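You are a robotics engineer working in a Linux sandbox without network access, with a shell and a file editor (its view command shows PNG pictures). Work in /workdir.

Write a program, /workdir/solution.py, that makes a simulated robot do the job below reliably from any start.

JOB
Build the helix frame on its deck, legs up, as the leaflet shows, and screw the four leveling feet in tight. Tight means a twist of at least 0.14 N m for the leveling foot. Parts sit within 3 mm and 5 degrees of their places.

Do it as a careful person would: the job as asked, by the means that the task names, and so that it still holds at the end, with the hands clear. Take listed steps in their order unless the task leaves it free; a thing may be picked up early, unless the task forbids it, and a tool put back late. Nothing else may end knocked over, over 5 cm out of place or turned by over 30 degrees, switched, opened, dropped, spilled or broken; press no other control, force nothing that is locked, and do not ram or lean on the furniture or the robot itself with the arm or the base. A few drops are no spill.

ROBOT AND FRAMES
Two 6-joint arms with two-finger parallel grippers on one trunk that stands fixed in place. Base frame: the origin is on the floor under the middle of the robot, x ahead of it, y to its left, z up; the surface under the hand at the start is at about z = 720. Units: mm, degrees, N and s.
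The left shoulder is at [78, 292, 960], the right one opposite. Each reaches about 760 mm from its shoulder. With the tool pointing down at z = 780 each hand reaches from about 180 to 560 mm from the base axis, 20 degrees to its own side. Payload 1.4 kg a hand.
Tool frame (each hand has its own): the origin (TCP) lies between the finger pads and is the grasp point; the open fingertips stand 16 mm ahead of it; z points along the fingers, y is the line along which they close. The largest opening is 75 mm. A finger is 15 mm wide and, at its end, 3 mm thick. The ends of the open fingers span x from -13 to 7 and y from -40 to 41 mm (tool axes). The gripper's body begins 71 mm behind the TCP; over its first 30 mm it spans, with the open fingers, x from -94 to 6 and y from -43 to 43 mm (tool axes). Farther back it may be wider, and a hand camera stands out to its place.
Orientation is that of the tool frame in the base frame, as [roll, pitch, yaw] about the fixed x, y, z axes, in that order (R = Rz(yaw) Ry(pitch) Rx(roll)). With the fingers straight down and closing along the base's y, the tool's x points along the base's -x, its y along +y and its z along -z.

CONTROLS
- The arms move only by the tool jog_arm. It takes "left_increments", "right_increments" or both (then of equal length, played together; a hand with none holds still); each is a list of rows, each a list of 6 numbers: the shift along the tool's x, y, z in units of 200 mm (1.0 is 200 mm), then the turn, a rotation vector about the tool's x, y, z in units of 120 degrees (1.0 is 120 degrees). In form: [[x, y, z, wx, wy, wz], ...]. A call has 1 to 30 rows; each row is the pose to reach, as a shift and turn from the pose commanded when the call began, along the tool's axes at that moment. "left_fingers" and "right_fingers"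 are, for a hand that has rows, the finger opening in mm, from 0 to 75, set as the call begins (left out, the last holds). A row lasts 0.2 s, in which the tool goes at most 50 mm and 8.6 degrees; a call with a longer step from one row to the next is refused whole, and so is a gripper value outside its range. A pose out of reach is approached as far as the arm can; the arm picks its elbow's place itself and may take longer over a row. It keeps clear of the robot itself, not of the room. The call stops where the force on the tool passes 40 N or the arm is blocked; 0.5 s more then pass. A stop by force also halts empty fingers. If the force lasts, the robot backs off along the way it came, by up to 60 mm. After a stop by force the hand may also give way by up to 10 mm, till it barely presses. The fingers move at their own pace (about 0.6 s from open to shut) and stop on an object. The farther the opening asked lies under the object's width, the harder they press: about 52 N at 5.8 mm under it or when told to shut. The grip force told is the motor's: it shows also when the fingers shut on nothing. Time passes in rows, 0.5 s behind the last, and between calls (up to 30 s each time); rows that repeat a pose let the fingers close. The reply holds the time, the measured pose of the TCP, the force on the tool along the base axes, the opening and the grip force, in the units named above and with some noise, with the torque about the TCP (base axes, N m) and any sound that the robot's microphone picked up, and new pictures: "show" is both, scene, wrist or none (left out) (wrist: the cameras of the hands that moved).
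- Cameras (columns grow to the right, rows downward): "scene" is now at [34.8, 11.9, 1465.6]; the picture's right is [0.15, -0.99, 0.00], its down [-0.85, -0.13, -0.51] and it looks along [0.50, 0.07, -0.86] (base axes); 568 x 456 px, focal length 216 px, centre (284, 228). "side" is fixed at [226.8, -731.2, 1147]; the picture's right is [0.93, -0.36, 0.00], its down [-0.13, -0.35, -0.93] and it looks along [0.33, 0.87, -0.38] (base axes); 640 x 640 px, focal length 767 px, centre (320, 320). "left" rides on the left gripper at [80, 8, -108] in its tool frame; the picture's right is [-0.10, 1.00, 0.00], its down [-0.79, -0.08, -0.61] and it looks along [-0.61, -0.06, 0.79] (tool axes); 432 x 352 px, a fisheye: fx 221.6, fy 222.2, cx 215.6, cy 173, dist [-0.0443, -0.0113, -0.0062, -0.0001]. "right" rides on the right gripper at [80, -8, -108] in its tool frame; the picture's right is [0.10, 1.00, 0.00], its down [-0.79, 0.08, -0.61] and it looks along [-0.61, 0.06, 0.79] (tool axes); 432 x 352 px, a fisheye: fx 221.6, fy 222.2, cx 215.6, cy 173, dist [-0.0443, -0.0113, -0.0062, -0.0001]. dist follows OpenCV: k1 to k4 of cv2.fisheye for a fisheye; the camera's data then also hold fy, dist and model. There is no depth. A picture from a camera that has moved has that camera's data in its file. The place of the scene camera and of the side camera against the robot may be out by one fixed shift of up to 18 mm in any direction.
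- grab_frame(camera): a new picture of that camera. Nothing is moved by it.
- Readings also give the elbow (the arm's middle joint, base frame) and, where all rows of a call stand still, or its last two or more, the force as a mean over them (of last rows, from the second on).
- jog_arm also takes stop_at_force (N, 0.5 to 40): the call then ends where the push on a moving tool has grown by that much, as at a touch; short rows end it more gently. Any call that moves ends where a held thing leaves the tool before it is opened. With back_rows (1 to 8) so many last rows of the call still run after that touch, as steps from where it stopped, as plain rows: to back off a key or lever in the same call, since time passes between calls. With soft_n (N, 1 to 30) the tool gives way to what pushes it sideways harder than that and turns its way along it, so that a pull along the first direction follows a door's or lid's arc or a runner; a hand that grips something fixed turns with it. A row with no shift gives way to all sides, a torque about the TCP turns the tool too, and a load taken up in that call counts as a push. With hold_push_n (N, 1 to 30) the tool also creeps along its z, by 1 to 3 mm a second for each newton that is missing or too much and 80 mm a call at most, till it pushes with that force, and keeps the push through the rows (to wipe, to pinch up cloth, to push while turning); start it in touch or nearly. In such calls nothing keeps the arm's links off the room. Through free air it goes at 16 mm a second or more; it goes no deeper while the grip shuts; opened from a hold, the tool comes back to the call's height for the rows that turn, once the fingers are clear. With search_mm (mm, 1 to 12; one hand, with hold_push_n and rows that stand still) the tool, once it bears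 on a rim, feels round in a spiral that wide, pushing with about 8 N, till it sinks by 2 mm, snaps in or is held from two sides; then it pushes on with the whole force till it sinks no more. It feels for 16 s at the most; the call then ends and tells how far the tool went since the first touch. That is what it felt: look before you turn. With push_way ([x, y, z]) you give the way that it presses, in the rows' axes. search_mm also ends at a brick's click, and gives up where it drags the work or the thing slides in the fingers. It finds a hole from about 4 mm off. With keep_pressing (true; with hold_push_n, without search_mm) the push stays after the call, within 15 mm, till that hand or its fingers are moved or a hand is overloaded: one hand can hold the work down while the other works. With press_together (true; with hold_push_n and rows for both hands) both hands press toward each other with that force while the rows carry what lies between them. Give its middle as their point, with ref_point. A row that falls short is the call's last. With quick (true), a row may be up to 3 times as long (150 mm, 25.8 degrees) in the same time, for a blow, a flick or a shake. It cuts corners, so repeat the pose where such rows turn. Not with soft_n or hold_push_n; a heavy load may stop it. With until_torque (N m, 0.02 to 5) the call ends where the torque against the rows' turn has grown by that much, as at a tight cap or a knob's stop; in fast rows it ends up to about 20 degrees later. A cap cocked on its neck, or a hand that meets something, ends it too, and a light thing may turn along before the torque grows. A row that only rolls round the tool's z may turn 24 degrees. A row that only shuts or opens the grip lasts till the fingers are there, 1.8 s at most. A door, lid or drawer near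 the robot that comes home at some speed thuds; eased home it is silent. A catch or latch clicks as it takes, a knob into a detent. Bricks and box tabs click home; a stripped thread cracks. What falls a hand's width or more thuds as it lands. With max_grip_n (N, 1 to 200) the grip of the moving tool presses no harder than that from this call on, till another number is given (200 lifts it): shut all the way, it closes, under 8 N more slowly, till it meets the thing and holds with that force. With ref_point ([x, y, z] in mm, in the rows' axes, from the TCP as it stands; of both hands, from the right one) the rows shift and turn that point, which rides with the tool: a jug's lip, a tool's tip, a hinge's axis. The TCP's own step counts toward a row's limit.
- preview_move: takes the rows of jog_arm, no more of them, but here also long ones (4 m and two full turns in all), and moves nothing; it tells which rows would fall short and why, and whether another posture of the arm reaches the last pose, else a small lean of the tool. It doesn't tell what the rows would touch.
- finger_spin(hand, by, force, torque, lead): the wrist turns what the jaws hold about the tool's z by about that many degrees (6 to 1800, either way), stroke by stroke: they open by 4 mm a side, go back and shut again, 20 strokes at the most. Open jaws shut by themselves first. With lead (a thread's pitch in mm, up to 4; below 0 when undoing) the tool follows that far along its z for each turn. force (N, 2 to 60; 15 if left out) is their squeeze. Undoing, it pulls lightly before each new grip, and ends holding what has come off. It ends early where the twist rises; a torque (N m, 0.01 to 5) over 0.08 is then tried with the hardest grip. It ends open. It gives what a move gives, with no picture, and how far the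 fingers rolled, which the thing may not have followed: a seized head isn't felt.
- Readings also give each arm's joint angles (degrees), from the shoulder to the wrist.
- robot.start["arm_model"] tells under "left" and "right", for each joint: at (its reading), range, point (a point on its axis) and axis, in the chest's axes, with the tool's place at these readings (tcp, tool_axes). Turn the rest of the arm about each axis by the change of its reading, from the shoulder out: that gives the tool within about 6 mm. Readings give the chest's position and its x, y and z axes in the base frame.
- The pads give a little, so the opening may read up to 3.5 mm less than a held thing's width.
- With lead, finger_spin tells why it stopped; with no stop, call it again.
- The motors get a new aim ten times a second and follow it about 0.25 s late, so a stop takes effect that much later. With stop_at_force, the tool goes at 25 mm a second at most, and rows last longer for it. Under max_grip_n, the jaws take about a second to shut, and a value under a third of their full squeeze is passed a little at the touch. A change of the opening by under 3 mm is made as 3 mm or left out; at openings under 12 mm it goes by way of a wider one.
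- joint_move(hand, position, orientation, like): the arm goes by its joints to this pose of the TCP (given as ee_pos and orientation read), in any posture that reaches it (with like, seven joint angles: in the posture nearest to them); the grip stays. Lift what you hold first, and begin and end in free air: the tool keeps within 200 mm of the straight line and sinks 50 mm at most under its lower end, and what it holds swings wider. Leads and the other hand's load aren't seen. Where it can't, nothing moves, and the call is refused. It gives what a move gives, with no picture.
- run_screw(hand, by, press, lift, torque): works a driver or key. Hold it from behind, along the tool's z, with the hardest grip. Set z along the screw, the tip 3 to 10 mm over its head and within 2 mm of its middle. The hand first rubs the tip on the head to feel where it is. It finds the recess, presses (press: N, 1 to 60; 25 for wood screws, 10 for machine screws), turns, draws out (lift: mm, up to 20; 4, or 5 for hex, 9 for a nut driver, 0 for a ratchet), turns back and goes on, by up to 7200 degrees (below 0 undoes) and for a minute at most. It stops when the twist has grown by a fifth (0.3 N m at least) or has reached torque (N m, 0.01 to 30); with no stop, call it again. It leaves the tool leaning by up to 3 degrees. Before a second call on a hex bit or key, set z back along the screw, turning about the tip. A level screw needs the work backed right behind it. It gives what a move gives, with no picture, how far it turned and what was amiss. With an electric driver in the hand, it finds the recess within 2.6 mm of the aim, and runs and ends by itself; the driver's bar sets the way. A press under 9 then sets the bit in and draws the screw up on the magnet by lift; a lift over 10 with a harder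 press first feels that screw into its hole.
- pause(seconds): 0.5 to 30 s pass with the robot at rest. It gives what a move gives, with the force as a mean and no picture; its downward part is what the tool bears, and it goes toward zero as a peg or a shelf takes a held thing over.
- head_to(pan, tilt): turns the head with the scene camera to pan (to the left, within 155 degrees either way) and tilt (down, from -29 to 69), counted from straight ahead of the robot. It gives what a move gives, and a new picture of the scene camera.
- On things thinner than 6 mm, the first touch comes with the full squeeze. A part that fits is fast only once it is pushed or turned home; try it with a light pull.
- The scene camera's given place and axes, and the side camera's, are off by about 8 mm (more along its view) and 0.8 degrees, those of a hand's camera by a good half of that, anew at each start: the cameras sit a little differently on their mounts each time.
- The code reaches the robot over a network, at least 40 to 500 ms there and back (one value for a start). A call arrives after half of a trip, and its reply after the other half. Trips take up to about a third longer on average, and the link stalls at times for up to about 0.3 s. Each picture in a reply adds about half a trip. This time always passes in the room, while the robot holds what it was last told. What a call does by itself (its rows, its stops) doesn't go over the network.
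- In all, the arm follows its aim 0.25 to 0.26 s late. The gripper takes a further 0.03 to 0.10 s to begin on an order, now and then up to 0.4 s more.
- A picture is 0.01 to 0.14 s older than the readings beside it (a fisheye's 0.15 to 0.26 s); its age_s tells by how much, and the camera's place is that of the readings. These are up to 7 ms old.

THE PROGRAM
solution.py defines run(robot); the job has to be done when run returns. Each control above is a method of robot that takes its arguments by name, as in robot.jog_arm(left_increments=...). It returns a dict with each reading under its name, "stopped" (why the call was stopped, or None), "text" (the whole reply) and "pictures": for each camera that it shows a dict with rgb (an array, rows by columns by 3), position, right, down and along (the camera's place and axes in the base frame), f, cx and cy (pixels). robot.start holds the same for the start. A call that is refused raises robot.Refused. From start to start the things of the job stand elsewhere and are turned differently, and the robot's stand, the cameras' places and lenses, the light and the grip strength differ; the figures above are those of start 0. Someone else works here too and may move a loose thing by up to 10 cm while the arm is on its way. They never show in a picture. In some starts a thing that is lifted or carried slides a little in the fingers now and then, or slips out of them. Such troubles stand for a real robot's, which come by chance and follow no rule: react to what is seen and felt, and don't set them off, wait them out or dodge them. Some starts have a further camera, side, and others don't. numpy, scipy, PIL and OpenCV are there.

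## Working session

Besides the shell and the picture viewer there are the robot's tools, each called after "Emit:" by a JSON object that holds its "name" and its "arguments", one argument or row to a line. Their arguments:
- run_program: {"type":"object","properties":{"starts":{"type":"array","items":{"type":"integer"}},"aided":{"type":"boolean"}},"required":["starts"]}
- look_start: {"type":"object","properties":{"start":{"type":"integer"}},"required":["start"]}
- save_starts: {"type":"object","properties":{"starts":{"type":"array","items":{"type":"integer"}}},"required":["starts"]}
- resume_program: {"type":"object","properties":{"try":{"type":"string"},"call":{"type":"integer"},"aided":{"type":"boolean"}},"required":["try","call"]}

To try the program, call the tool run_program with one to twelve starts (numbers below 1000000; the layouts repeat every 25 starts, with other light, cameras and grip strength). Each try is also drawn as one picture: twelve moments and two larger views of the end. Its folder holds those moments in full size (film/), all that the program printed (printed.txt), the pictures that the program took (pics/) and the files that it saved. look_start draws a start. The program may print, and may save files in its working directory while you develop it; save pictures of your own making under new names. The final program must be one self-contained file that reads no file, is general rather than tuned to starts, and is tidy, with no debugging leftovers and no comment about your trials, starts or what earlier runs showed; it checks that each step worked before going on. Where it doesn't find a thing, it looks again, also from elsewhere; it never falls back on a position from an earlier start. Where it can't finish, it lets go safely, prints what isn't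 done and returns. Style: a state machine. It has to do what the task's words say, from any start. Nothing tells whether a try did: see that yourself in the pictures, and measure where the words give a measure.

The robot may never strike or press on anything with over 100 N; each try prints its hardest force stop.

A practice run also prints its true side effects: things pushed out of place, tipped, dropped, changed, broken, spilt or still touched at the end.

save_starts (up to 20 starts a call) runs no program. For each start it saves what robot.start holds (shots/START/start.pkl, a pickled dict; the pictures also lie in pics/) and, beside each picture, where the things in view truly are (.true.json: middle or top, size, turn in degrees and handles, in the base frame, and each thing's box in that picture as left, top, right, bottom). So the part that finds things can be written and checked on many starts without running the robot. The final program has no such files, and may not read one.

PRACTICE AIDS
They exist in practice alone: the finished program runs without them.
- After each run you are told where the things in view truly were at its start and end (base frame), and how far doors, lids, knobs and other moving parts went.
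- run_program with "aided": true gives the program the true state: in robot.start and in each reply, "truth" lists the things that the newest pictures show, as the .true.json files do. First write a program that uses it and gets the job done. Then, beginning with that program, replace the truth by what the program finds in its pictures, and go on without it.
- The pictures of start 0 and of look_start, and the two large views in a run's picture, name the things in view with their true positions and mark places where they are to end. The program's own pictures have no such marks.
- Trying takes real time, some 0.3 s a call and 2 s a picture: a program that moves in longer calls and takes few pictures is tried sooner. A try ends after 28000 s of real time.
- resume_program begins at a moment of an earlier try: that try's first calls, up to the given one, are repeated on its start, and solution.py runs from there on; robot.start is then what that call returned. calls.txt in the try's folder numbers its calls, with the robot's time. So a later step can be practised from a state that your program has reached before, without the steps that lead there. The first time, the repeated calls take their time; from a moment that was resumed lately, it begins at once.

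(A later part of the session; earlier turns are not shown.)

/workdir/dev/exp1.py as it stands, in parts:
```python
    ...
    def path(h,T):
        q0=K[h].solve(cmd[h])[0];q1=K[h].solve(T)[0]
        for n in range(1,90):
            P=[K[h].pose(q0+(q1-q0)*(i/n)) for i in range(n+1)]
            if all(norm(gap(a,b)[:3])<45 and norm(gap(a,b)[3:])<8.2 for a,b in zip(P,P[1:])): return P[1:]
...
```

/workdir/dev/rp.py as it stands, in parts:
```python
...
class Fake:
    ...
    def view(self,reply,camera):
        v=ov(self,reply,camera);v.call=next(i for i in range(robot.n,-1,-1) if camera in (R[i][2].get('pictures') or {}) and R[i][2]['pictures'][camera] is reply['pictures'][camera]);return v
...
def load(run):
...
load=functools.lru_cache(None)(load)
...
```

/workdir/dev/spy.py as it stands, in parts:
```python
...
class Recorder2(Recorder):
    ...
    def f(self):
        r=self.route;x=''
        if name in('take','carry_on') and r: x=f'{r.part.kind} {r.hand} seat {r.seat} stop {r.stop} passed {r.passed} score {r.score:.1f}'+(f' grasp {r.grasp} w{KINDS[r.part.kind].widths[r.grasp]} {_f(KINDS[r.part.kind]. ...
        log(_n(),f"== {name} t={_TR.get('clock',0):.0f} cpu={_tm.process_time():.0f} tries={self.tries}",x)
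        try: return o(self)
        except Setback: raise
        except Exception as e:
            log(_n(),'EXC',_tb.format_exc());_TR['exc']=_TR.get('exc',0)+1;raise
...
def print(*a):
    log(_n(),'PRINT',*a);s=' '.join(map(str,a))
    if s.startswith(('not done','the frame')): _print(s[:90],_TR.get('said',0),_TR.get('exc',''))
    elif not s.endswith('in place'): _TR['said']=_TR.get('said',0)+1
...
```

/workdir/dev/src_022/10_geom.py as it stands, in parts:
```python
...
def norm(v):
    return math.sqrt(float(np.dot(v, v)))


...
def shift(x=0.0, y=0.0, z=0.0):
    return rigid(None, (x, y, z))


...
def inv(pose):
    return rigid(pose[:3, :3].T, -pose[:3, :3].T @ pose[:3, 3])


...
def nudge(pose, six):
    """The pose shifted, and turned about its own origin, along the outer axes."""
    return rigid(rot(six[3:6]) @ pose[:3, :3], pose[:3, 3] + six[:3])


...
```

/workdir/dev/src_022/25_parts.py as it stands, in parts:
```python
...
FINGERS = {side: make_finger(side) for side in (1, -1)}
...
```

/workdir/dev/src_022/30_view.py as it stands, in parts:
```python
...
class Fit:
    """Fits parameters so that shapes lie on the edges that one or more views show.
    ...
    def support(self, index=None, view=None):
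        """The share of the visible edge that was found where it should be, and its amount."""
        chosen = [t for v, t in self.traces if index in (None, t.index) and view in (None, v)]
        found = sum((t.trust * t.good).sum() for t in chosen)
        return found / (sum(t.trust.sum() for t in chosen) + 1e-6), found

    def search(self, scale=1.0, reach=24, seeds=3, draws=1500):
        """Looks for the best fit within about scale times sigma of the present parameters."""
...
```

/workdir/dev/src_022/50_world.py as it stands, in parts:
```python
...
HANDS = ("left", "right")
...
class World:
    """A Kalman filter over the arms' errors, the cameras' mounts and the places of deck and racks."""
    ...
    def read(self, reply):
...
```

View /tmp/a.png

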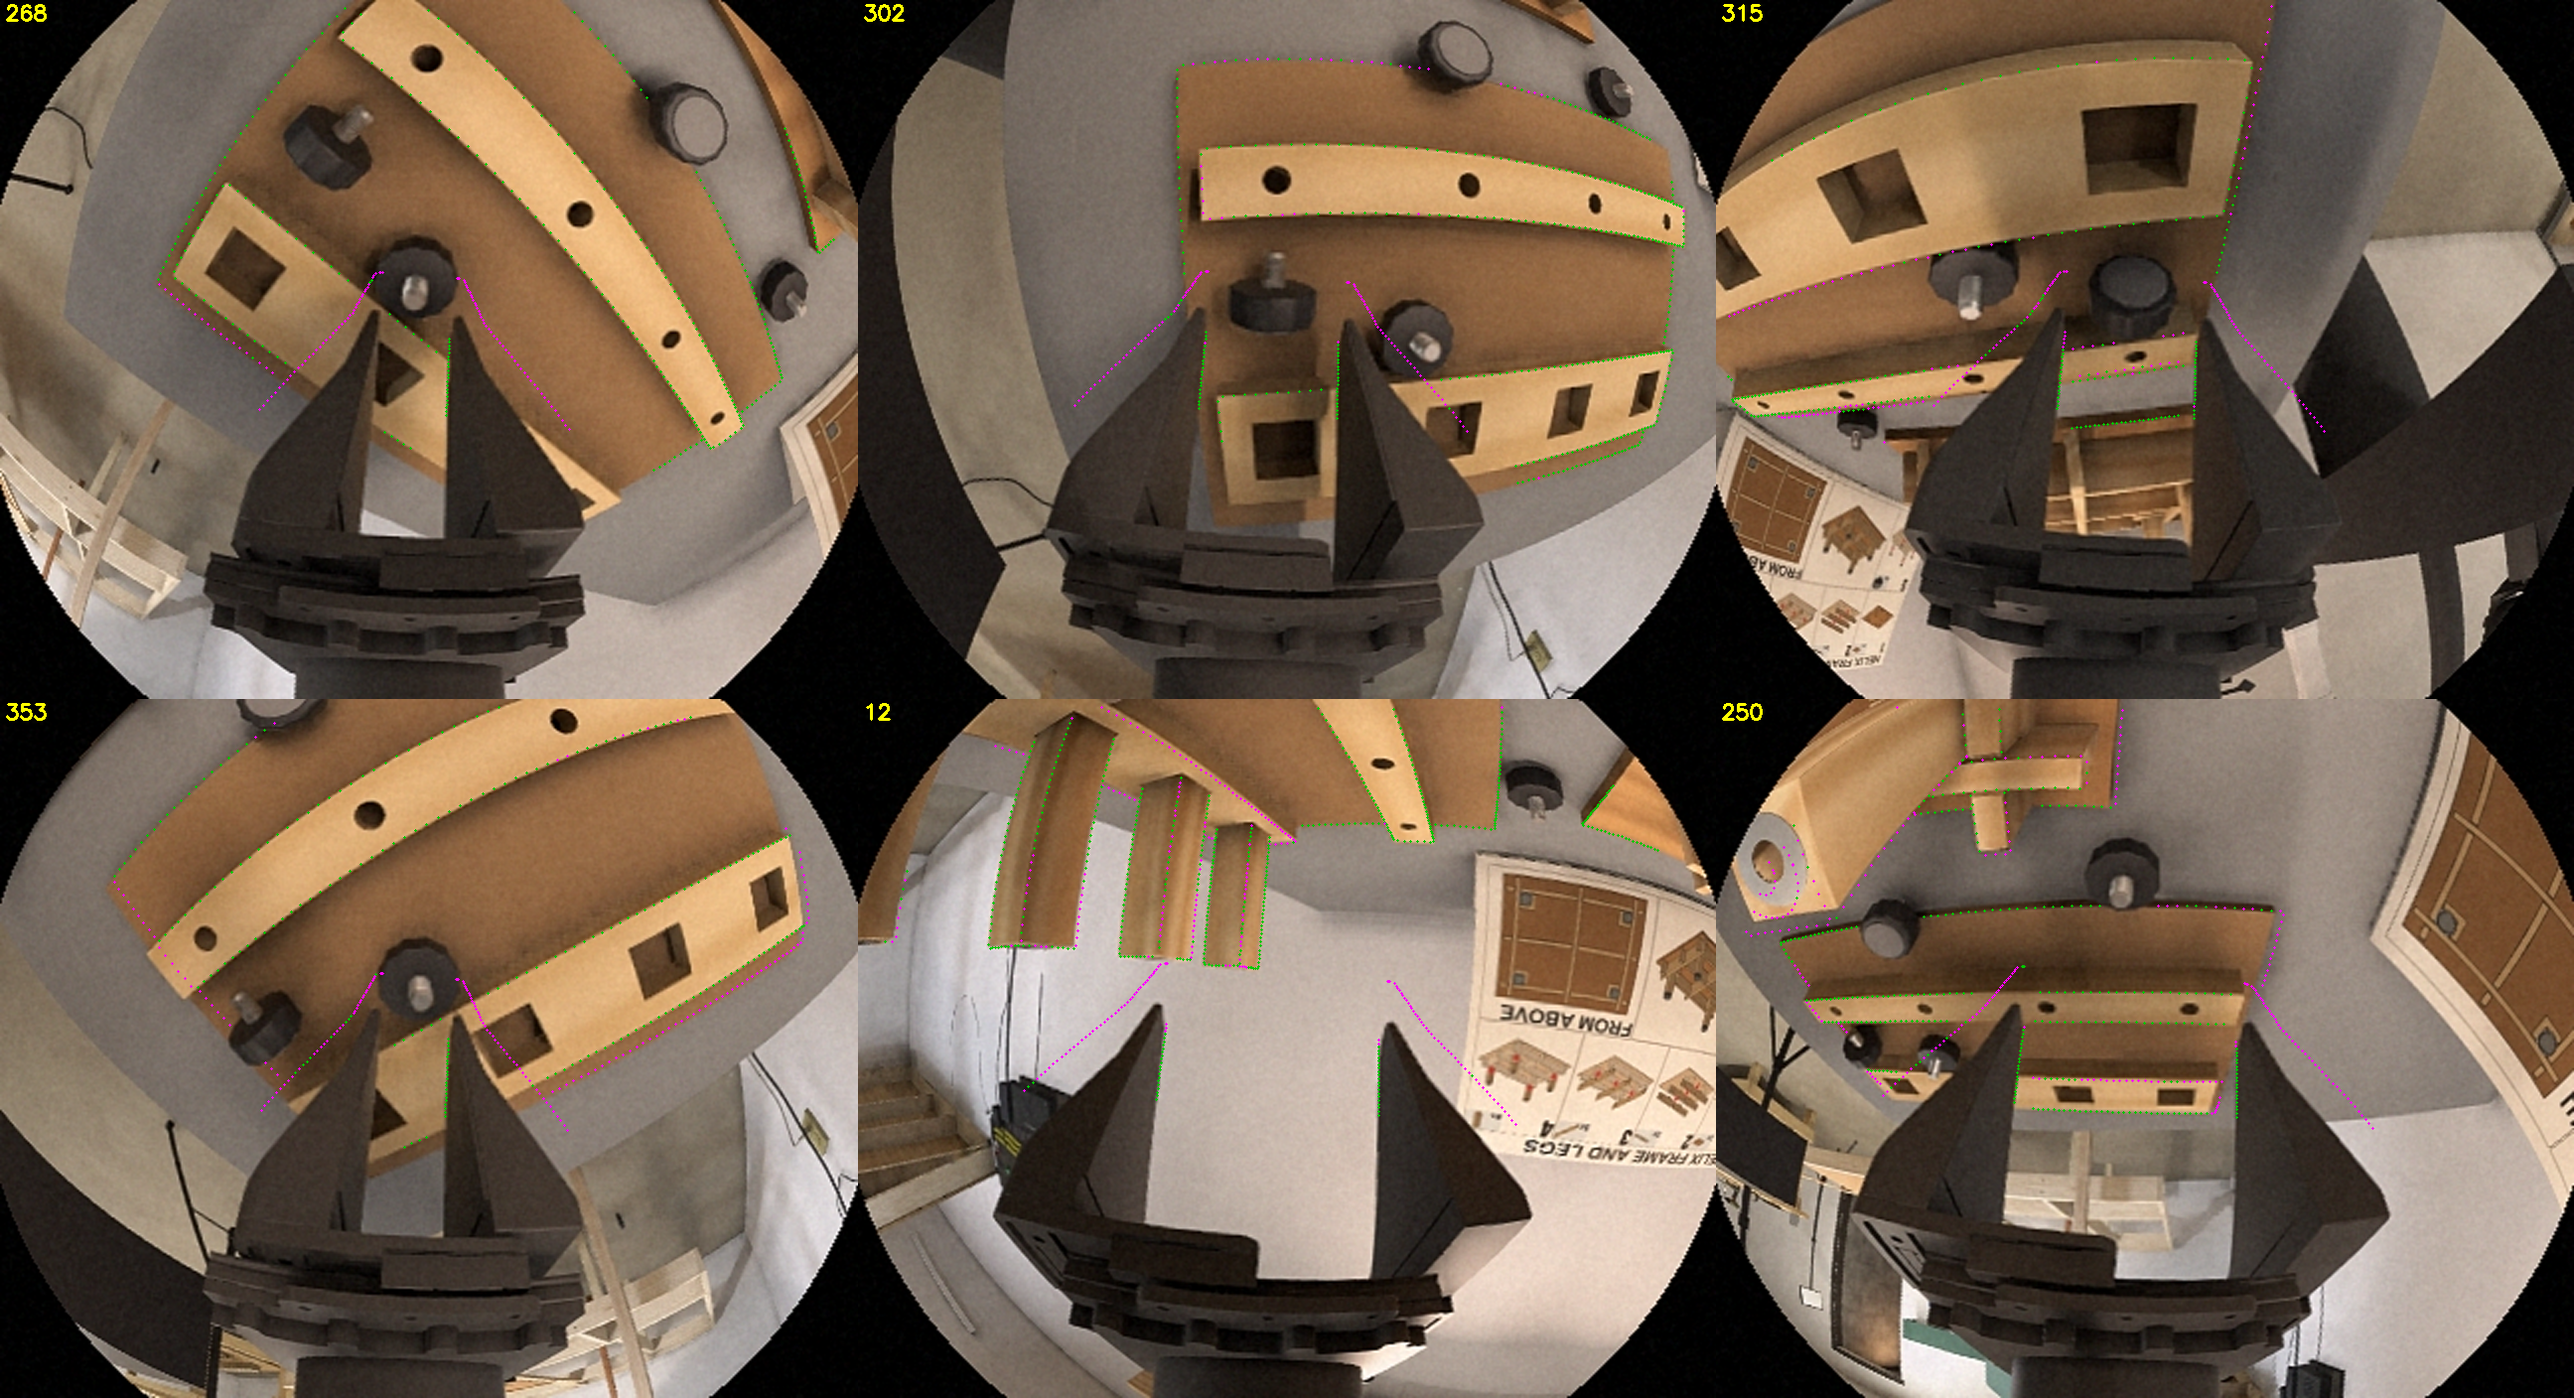

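```bash
cd /workdir/dev; cat src/30_view.py; cat src/20_shape.py | sed -n 1,60p; cat devlib.py | head -50
```

```text
# ---------------------------------------------------------------- pictures

class View:
    """One picture with its lens and the camera pose that came with it."""

    def __init__(self, picture):
        self.rgb = np.asarray(picture["rgb"])
        self.image = cv2.GaussianBlur(self.rgb.astype(np.float32), (0, 0), 0.6)
        self.focal = np.array([picture["f"], picture.get("fy", picture["f"])], float)
        self.centre = np.array([picture["cx"], picture["cy"]], float)
        self.dist = picture.get("dist")
        axes = np.array([picture["right"], picture["down"], picture["along"]], float).T
        self.given = rigid(square_up(axes), picture["position"])
        self.pose = self.given
        self.inside = np.zeros(self.rgb.shape[:2], bool)
        self.inside[3:-3, 3:-3] = True
        if self.dist is not None:
            rows, columns = np.indices(self.inside.shape)
            self.inside &= np.hypot(columns - self.centre[0], rows - self.centre[1]) < 0.95 * self.focal[0]
        self.depth = np.where(self.inside, np.inf, 0)  # how far each pixel sees before the robot is in the way
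        self.open, self.usable = self.inside, self.inside & ~self._robot()

    def bar(self, depth):
        self.depth = np.minimum(self.depth, depth)
        self.open = self.depth == np.inf
        self.usable = self.usable & self.open

    def _robot(self):
        """The robot's large black parts, and the black corners of a fisheye picture."""
        top = self.image.max(2)
        chroma = top - self.image.min(2)
        white = np.percentile(top, 90)
        dark = ((top < 0.42 * white) & (chroma < 0.3 * top + 4)).astype(np.uint8)
        dark = cv2.morphologyEx(dark, cv2.MORPH_OPEN, np.ones((2, 2), np.uint8))
        _, labels, stats, _ = cv2.connectedComponentsWithStats(dark)
        large = stats[:, cv2.CC_STAT_AREA] > 2500
        large[0] = False
        return cv2.dilate(large[labels].astype(np.uint8), np.ones((7, 7), np.uint8)) > 0

    def _bend(self, angle):
        t = angle * angle
        k = self.dist
        return angle * (1 + t * (k[0] + t * (k[1] + t * (k[2] + t * k[3]))))

    def project(self, points):
        """Pixels of points given in the camera's frame."""
        xy, z = points[..., :2], points[..., 2:]
        if self.dist is None:
            return xy / np.maximum(z, 1.0) * self.focal + self.centre
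        radius = np.linalg.norm(xy, axis=-1, keepdims=True) + 1e-9
        angle = np.arctan2(radius, z)
        bent = self._bend(np.minimum(angle, 1.3)) + np.maximum(angle - 1.3, 0)
        return xy * bent / radius * self.focal + self.centre

    def rays(self, pixels):
        """Unit directions of pixels, in the camera's frame."""
        xy = (np.asarray(pixels, float) - self.centre) / self.focal
        radius = np.linalg.norm(xy, axis=-1, keepdims=True) + 1e-9
        angle = np.arctan(radius)
        if self.dist is not None:
            grid = np.linspace(0, 1.3, 400)
            angle = np.interp(radius, self._bend(grid), grid)
        return np.concatenate([xy / radius * np.sin(angle), np.cos(angle)], -1)

    def pixels(self, points):
        """Pixels of points given in the base frame."""
        return self.project(carry(inv(self.pose), points))

    def on_level(self, pixels, z):
        """Where the rays of these pixels meet the level z."""
        ray = self.rays(pixels) @ self.pose[:3, :3].T
        eye = self.pose[:3, 3]
        return eye + ray * (z - eye[2]) / np.minimum(ray[..., 2:], -1e-3)

    def sample(self, pixels, image=None):
        image = self.image if image is None else image
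        flat = np.asarray(pixels, np.float32).reshape(-1, 2)
        padded = np.zeros((-(-max(len(flat), 1) // 512) * 512, 2), np.float32)
        padded[:len(flat)] = flat
        out = cv2.remap(image, padded.reshape(-1, 512, 2), None, cv2.INTER_LINEAR, borderMode=cv2.BORDER_REPLICATE)
        return out.reshape(-1, *image.shape[2:])[:len(flat)].reshape(*np.shape(pixels)[:-1], *image.shape[2:])

    def clear(self, pixels, mask=None):
        mask = self.usable if mask is None else mask
        p = np.rint(pixels).astype(int)
        inside = (p >= 0).all(-1) & (p[..., 0] < mask.shape[1]) & (p[..., 1] < mask.shape[0])
        return inside & mask[p[..., 1].clip(0, mask.shape[0] - 1), p[..., 0].clip(0, mask.shape[1] - 1)]


# ---------------------------------------------------------------- fitting shapes to edges

class Trace:
    """The edge points of one shape that a view shows, and where the picture has them."""

    def __init__(self, view, bodies, index):
        shape, pose = bodies[index][:2]
        self.view, self.index, self.pose = view, index, pose
        self.weight = bodies[index][2]
        eye = inv(pose)[:3, 3]
        sight = eye - shape.points
        sight /= np.linalg.norm(sight, axis=1)[:, None]
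        face, flank = (sight * shape.face).sum(1), (sight * shape.flank).sum(1)
        pixels = view.project(carry(pose, shape.points))
        self.mask = view.inside if shape.black else view.usable
        pick = np.flatnonzero(((face > 0.1) | (flank > 0.1) & ~shape.flat) & view.clear(pixels, self.mask))
        for other, other_pose, _ in bodies:
            if len(pick) and not shape.black:
                into = inv(other_pose) @ pose
                pick = pick[~other.hides(carry(into, eye), carry(into, shape.points[pick]))]
        points = shape.points[pick]
        tangent = view.project(carry(pose, points + shape.along[pick])) - pixels[pick]
        scale = np.linalg.norm(tangent, axis=1) + 1e-9
        tangent /= scale[:, None]
        normal = tangent[:, ::-1] * (1, -1)
        outward = ((view.project(carry(pose, points + shape.flank[pick])) - pixels[pick]) * normal).sum(1)
        self.normal = normal * np.where(outward < 0, -1, 1)[:, None]
        self.tangent, self.points, self.pick, self.shape = tangent, points, pick, shape
        self.signed = shape.signed[pick] & ((face[pick] > 0.1) | shape.black)
        self.tint = shape.tint[pick]
        sliver = (abs(flank[pick] - 0.03) < 0.04) & ~shape.flat[pick] & (not shape.black)  # its two edges get mixed up
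        self.trust = np.where(self.signed, 1.0, 0.5) * np.clip(scale / 0.7, 0.15, 1.0) * np.where(sliver, 0.3, 1.0)
        self.start = pixels[pick]

    def scan(self, reach):
        """Edge strength along each point's normal, in steps of half a pixel."""
        steps = np.arange(-2 * reach - 2, 2 * reach + 3) / 2
        line = self.start[:, None] + steps[:, None] * self.normal[:, None]
        profile = sum(self.view.sample(line + side * self.tangent[:, None]) for side in (-1.2, 0, 1.2)) / 3
        drop = (profile[:, :-2] - profile[:, 2:]) / (profile[:, 1:-1].mean(2, keepdims=True) + 25)
        raw = profile[:, :-2] - profile[:, 2:]
        signed = self.signed[:, None]
        self.sharp = np.where(signed, (raw * self.tint[:, None]).sum(2), np.linalg.norm(raw, axis=2))
        self.strength = np.where(signed, (drop * self.tint[:, None]).sum(2), np.linalg.norm(drop, axis=2))
        self.strength = np.maximum(self.strength, 0) * self.view.clear(line[:, 1:-1], self.mask)
        self.steps = steps[1:-1]

    def match(self, reach):
        """Picks the likeliest edge within reach pixels of each point."""
        self.scan(reach)
        s = self.sharp
        peak = (s[:, 1:-1] >= s[:, :-2]) & (s[:, 1:-1] > s[:, 2:])
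        strength = np.minimum(self.strength[:, 1:-1], 0.25) * peak
        best = (strength * np.exp(-0.5 * (self.steps[1:-1] / (0.7 * reach)) ** 2)).argmax(1)
        rows = np.arange(len(s))
        a, b, c = (s[rows, best + i] for i in range(3))
        self.offset = self.steps[best + 1] + 0.25 * (a - c) / np.minimum(a - 2 * b + c, -1e-6)
        self.quality = np.clip((strength[rows, best] - 0.025) / 0.1, 0, 1)
        self.offset[self.quality == 0] = 0

    def sensitivity(self):
        """Pixels that each point moves along its normal as the shape shifts and turns (mm, degrees)."""
        seen = carry(self.pose, self.points)
        slope = np.array([((self.view.project(seen + 0.01 * axis) - self.start) * self.normal).sum(1) / 0.01
                          for axis in np.eye(3)]).T
        return np.hstack([slope, np.radians(np.cross(seen - self.pose[:3, 3], slope))])


class Fit:
    """Fits parameters so that shapes lie on the edges that one or more views show.

    layout(x) gives, for each view, a list of (shape, pose in the camera's frame, weight); a
    shape of weight 0 only hides others. sigma is how far each parameter is likely to be from 0.
    """

    def __init__(self, views, layout, sigma, start=None):
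        self.views, self.layout = views, layout
        self.sigma = np.array(sigma, float)
        self.x = np.zeros(len(sigma)) if start is None else np.array(start, float)
        self.motions = None

    def _trace(self):
        self.traces = [(v, Trace(view, bodies, i))
                       for v, (view, bodies) in enumerate(zip(self.views, self.layout(self.x)))
                       for i, body in enumerate(bodies) if body[2] > 0]

    def _jacobian(self):
        if self.motions is None:
            scenes = [self.layout(self.x + step) for step in np.eye(len(self.x)) * 0.01]
            self.motions = [np.array([gap(t.pose, scene[v][t.index][1]) for scene in scenes]).T / 0.01
                            for v, t in self.traces]
        return np.vstack([t.sensitivity() @ motion for (_, t), motion in zip(self.traces, self.motions)])

    def _joined(self, name):
        return np.concatenate([getattr(t, name) for _, t in self.traces])

    def refine(self, reaches=(6, 4, 3, 2, 2)):
        self.motions = None
        for reach in reaches:
            self._trace()
            for _, trace in self.traces:
                trace.match(reach)
            jacobian, offset = self._jacobian(), self._joined("offset")
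            base = np.concatenate([t.quality * t.trust * t.weight for _, t in self.traces])
            step = np.zeros(len(self.x))
            for width in np.geomspace(0.6 * reach, 0.22 * reach, 5):
                weight = base / (1 + ((offset - jacobian @ step) / width) ** 2) ** 2
                self.normal = jacobian.T @ (jacobian * weight[:, None]) + np.diag(self.sigma ** -2)
                step = np.linalg.solve(self.normal, jacobian.T @ (weight * offset) - self.x / self.sigma ** 2)
            self.x = self.x + step
            rest = np.split(offset - jacobian @ step, np.cumsum([len(t.points) for _, t in self.traces])[:-1])
            for (_, trace), residual in zip(self.traces, rest):
                trace.residual = residual
                trace.good = (abs(residual) < 0.8) & (trace.quality > 0.15)
        self.spread = np.sqrt(np.diag(np.linalg.inv(self.normal)))
        return self

    def support(self, index=None, view=None):
        """The share of the visible edge that was found where it should be, and its amount."""
        chosen = [t for v, t in self.traces if index in (None, t.index) and view in (None, v)]
        found = sum((t.trust * t.good).sum() for t in chosen)
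        return found / (sum(t.trust.sum() for t in chosen) + 1e-6), found

    def search(self, scale=1.0, reach=24, seeds=3, draws=1500):
        """Looks for the best fit within about scale times sigma of the present parameters."""
        self._trace()
        for _, trace in self.traces:
            trace.scan(reach)
        trust = np.concatenate([t.trust * t.weight for _, t in self.traces]).astype(np.float32)
        if len(trust) < 10:
            return self.refine((2,))
        strength = np.minimum(self._joined("strength"), 0.15)
        jacobian = (2 * self._jacobian()).astype(np.float32)
        rng = np.random.default_rng(0)
        few = rng.permutation(len(trust))[:400]
        strength, jacobian, trust = strength[few], jacobian[few], trust[few]
        rows, middle = np.arange(len(few))[:, None], strength.shape[1] // 2
        sigma = self.sigma * scale

        def scores(steps, blur):
            table = ndimage.gaussian_filter1d(ndimage.maximum_filter1d(strength, int(blur) + 1), blur, mode="constant")
            table[:, [0, -1]] = 0
            at = np.rint(jacobian @ steps.T.astype(np.float32) + middle).astype(int).clip(0, 2 * middle)
            return trust @ table[rows, at] / trust.sum() - 0.0005 * ((steps / sigma) ** 2).sum(1)

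        steps = rng.normal(size=(draws, len(sigma))) * sigma
        steps[0] = 0
        for blur in (6.0, 4.0, 3.0, 2.0):
            steps = steps[np.argsort(-scores(steps, blur))[:draws // 25]]
            shape = np.linalg.inv(jacobian.T @ jacobian / (len(few) * blur ** 2) + np.diag(sigma ** -2.0))
            jitter = rng.normal(size=(len(steps) * 24, len(sigma))) @ np.linalg.cholesky(shape).T * 0.6
            steps = np.vstack([steps, np.repeat(steps, 24, axis=0) + jitter])
        starts = []
        for step in steps[np.argsort(-scores(steps, 2.0))]:
            if all(np.std(jacobian @ (step - other)) > 5 for other in starts):
                starts.append(step)
            if len(starts) == seeds:
                break
        origin, results = self.x, []
        for step in starts:
            self.x = origin + step
            share, amount = self.refine((5, 3, 2)).support()
            results.append((share * amount ** 0.5, self.x))
        self.x = max(results, key=lambda result: result[0])[1]
        return self.refine((3, 2, 2))
# ---------------------------------------------------------------- shapes

ORANGE = (0.8, 0.0, -0.6)  # colour directions in which a top face stands out
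LIGHT = (0.45, 0.8, 0.4)


def box(x, y, z):
    return [[min(x), min(y), min(z)], [max(x), max(y), max(z)]]


def corners(block):
    return np.array(list(itertools.product(*np.transpose(block))), float)


def span(middle, size):
    return middle - size / 2, middle + size / 2


def within(points, boxes, margin=0.0):
    if not len(boxes):
        return np.zeros(len(points), bool)
    p = points[:, None]
    return ((p > boxes[:, 0] - margin) & (p < boxes[:, 1] + margin)).all(2).any(1)


class Shape:
    """A body made of boxes less holes, with points spread along its outer edges."""

    black = False

    def __init__(self, boxes, holes=(), step=4.0, tint=LIGHT, keep=None, extras=()):
        self.boxes = np.array(boxes, float).reshape(-1, 2, 3)
        self.blocks = np.array([corners(block) for block in [*boxes, *extras]])
        self.holes = np.array(holes, float).reshape(-1, 2, 3)
        found = [np.zeros((0, 12))]
        for low, high in [*self.boxes, *self.holes]:
            for axis in range(3):
                found += self._edges_along(low, high, axis, step)
        rows = np.unique(np.vstack(found).round(3), axis=0)
        if keep is not None:
            rows = rows[keep(rows[:, :3], rows[:, 3:6], rows[:, 6:9])]
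        self.points, self.along, self.face, self.flank = (rows[:, i:i + 3] for i in (0, 3, 6, 9))
        self.tint = np.broadcast_to(tint(self.points) if callable(tint) else tint, self.points.shape)
        self.signed, self.flat = self.face[:, 2] > 0.5, np.zeros(len(rows), bool)
        self.whole = self.astray = self
        self.middle = self.boxes[0].mean(0)
        self.overturn = shift(*2 * self.middle) @ turn(x=180)
        self.skin = np.vstack([np.linspace(a, b, 2 + int(norm(b - a) / 15)) for block in self.blocks
                               for a, b in itertools.combinations(block, 2) if (a != b).sum() == 1])

    def add_ring(self, radius, tint):
        """Adds the rim of a round mark in the middle of the level z = 0."""
        angles = np.arange(0, 2 * math.pi, 1.6 / radius)
        outward = np.c_[np.cos(angles), np.sin(angles), 0 * angles]
        ring = dict(points=radius * outward, along=np.cross(EZ, outward), face=EZ, flank=outward, tint=tint)
        for name, rows in ring.items():
            setattr(self, name, np.vstack([getattr(self, name), np.broadcast_to(rows, outward.shape)]))
        self.signed, self.flat = np.r_[self.signed, angles >= 0], np.r_[self.flat, angles >= 0]

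    def solid(self, points):
import glob, json, pickle, os, sys
def source(skip=()):
    return '\n\n'.join(open(f).read() for f in sorted(glob.glob('/workdir/dev/src/*.py')) if os.path.basename(f)[:2] not in skip)
for _f in sorted(glob.glob('/workdir/dev/src/*.py')):
    exec(compile(open(_f).read(),_f,'exec'))
np.set_printoptions(precision=2,suppress=True,linewidth=170)
def loadpic(base):
    p=json.load(open(base+'.json')); p['rgb']=cv2.imread(base+'.png')[:,:,::-1].copy(); return p
def things(s):
    seen={}
    for f in sorted(glob.glob(f'/workdir/shots/{s}/pics/*.true.json')):
        for t in json.load(open(f))['things']: seen[(t['name'],tuple(t['centre']))]=t
    return list(seen.values())
def overlay(fit,v=0,sc=2):
    view=fit.views[v]
    im=cv2.resize(view.rgb[:,:,::-1],None,fx=sc,fy=sc,interpolation=cv2.INTER_CUBIC).copy()
    scene=fit.layout(fit.x)
    for k,t in fit.traces:
        if k!=v: continue
        uv=view.project(carry(scene[v][t.index][1],t.points))
        for p,g in zip(uv,t.good):
            c=np.rint((p+0.5)*sc-0.5).astype(int)
            cv2.circle(im,(int(c[0]),int(c[1])),1,(0,200,0) if g else (255,0,255),-1)
    return im
def sheet(ims,cols,path='/tmp/a.png'):
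    h=max(i.shape[0] for i in ims);w=max(i.shape[1] for i in ims)
    out=np.zeros((h*(-(-len(ims)//cols)),w*cols,3),np.uint8)
    for k,i in enumerate(ims): out[k//cols*h:k//cols*h+i.shape[0],k%cols*w:k%cols*w+i.shape[1]]=i
    cv2.imwrite(path,out)
def records(run):
    import glob
    d=run if os.path.isdir(str(run)) else glob.glob(f'/workdir/runs/{run}*')[0]
    out=[];f=open(d+'/rec.pkl','rb')
    while True:
        try: n,k,r=pickle.load(f)
        except Exception: break
        for p in (r.get('pictures') or {}).values(): p['rgb']=cv2.imdecode(p['rgb'],1)
        out.append((n,k,r))
    return out
```

```bash
cd /workdir/dev; cat > mt.py <<'EOF'
"""benchmark of the mount calibration against each run's last estimate"""
from rp import *
import time
if not os.path.exists('/tmp/mt.pkl'):
    D=[]
    for d in sorted(glob.glob('/workdir/runs/0[12]*_start*')):
        if not os.path.exists(d+'/obs.stream') or int(os.path.basename(d)[:3])<15: continue
        try: R,O=load.__wrapped__(d)
        except Exception as e: print(d,e);continue
        if len(O)<50: continue
        W=World(R[0][2])
        if len(O[-1]['mean'])!=len(W.mean): continue
        first={h:next(i for i in range(1,len(R)) if h in (R[i][2].get('pictures') or {})) for h in HANDS}
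        D.append((os.path.basename(d),R[0][2],{h:R[first[h]][2] for h in HANDS},{h:O[-1]['mean'][W.slots[h,'mount']] for h in HANDS}))
    pickle.dump(D,open('/tmp/mt.pkl','wb'))
D=pickle.load(open('/tmp/mt.pkl','rb'))
def find(W,view,hand):
    def layout(x):
        eye=inv(nudge(W.mounts[hand],np.r_[x,0,0,0]))
        return [[(finger,eye@shift(y=side*W.openings[hand]/2),1.0) for side,finger in FINGERS.items()]]
    return Fit([view],layout,[5,5,5]).search(1.3,44,6)
if __name__=='__main__':
  print(len(D));M=np.array([r[3][h] for r in D for h in HANDS]);print(M.std(0),abs(M).max(0))
  for name,start,first,ref in D:
    for h in HANDS:
        out=[]
        for reply in (start,first[h]):
            W=World(start);W.read(reply);v=W.view(reply,h);f=find(W,v,h);out.append((f.x,f.support()))
        bad=any(norm(x-ref[h][:3])>2.5 or s[0]<.6 for x,s in out)
        if bad or 'v' in sys.argv: print(name,h,ref[h],*[f'{x} {s[0]:.2f}/{s[1]:.0f}' for x,s in out])
EOF
time python3 mt.py | cut -c1-200
```

```text
59
[3.83 3.09 4.43 0.27 0.26 0.26] [10.4   9.06 12.74  0.67  0.91  0.71]
022_start154 right [-1.23  3.3  -7.41 -0.43 -0.08 -0.07] [5.85 4.19 3.43] 0.98/135 [5.92 4.16 3.26] 0.97/134
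real	1m13.716s
user	1m36.817s
sys	0m2.289s
```

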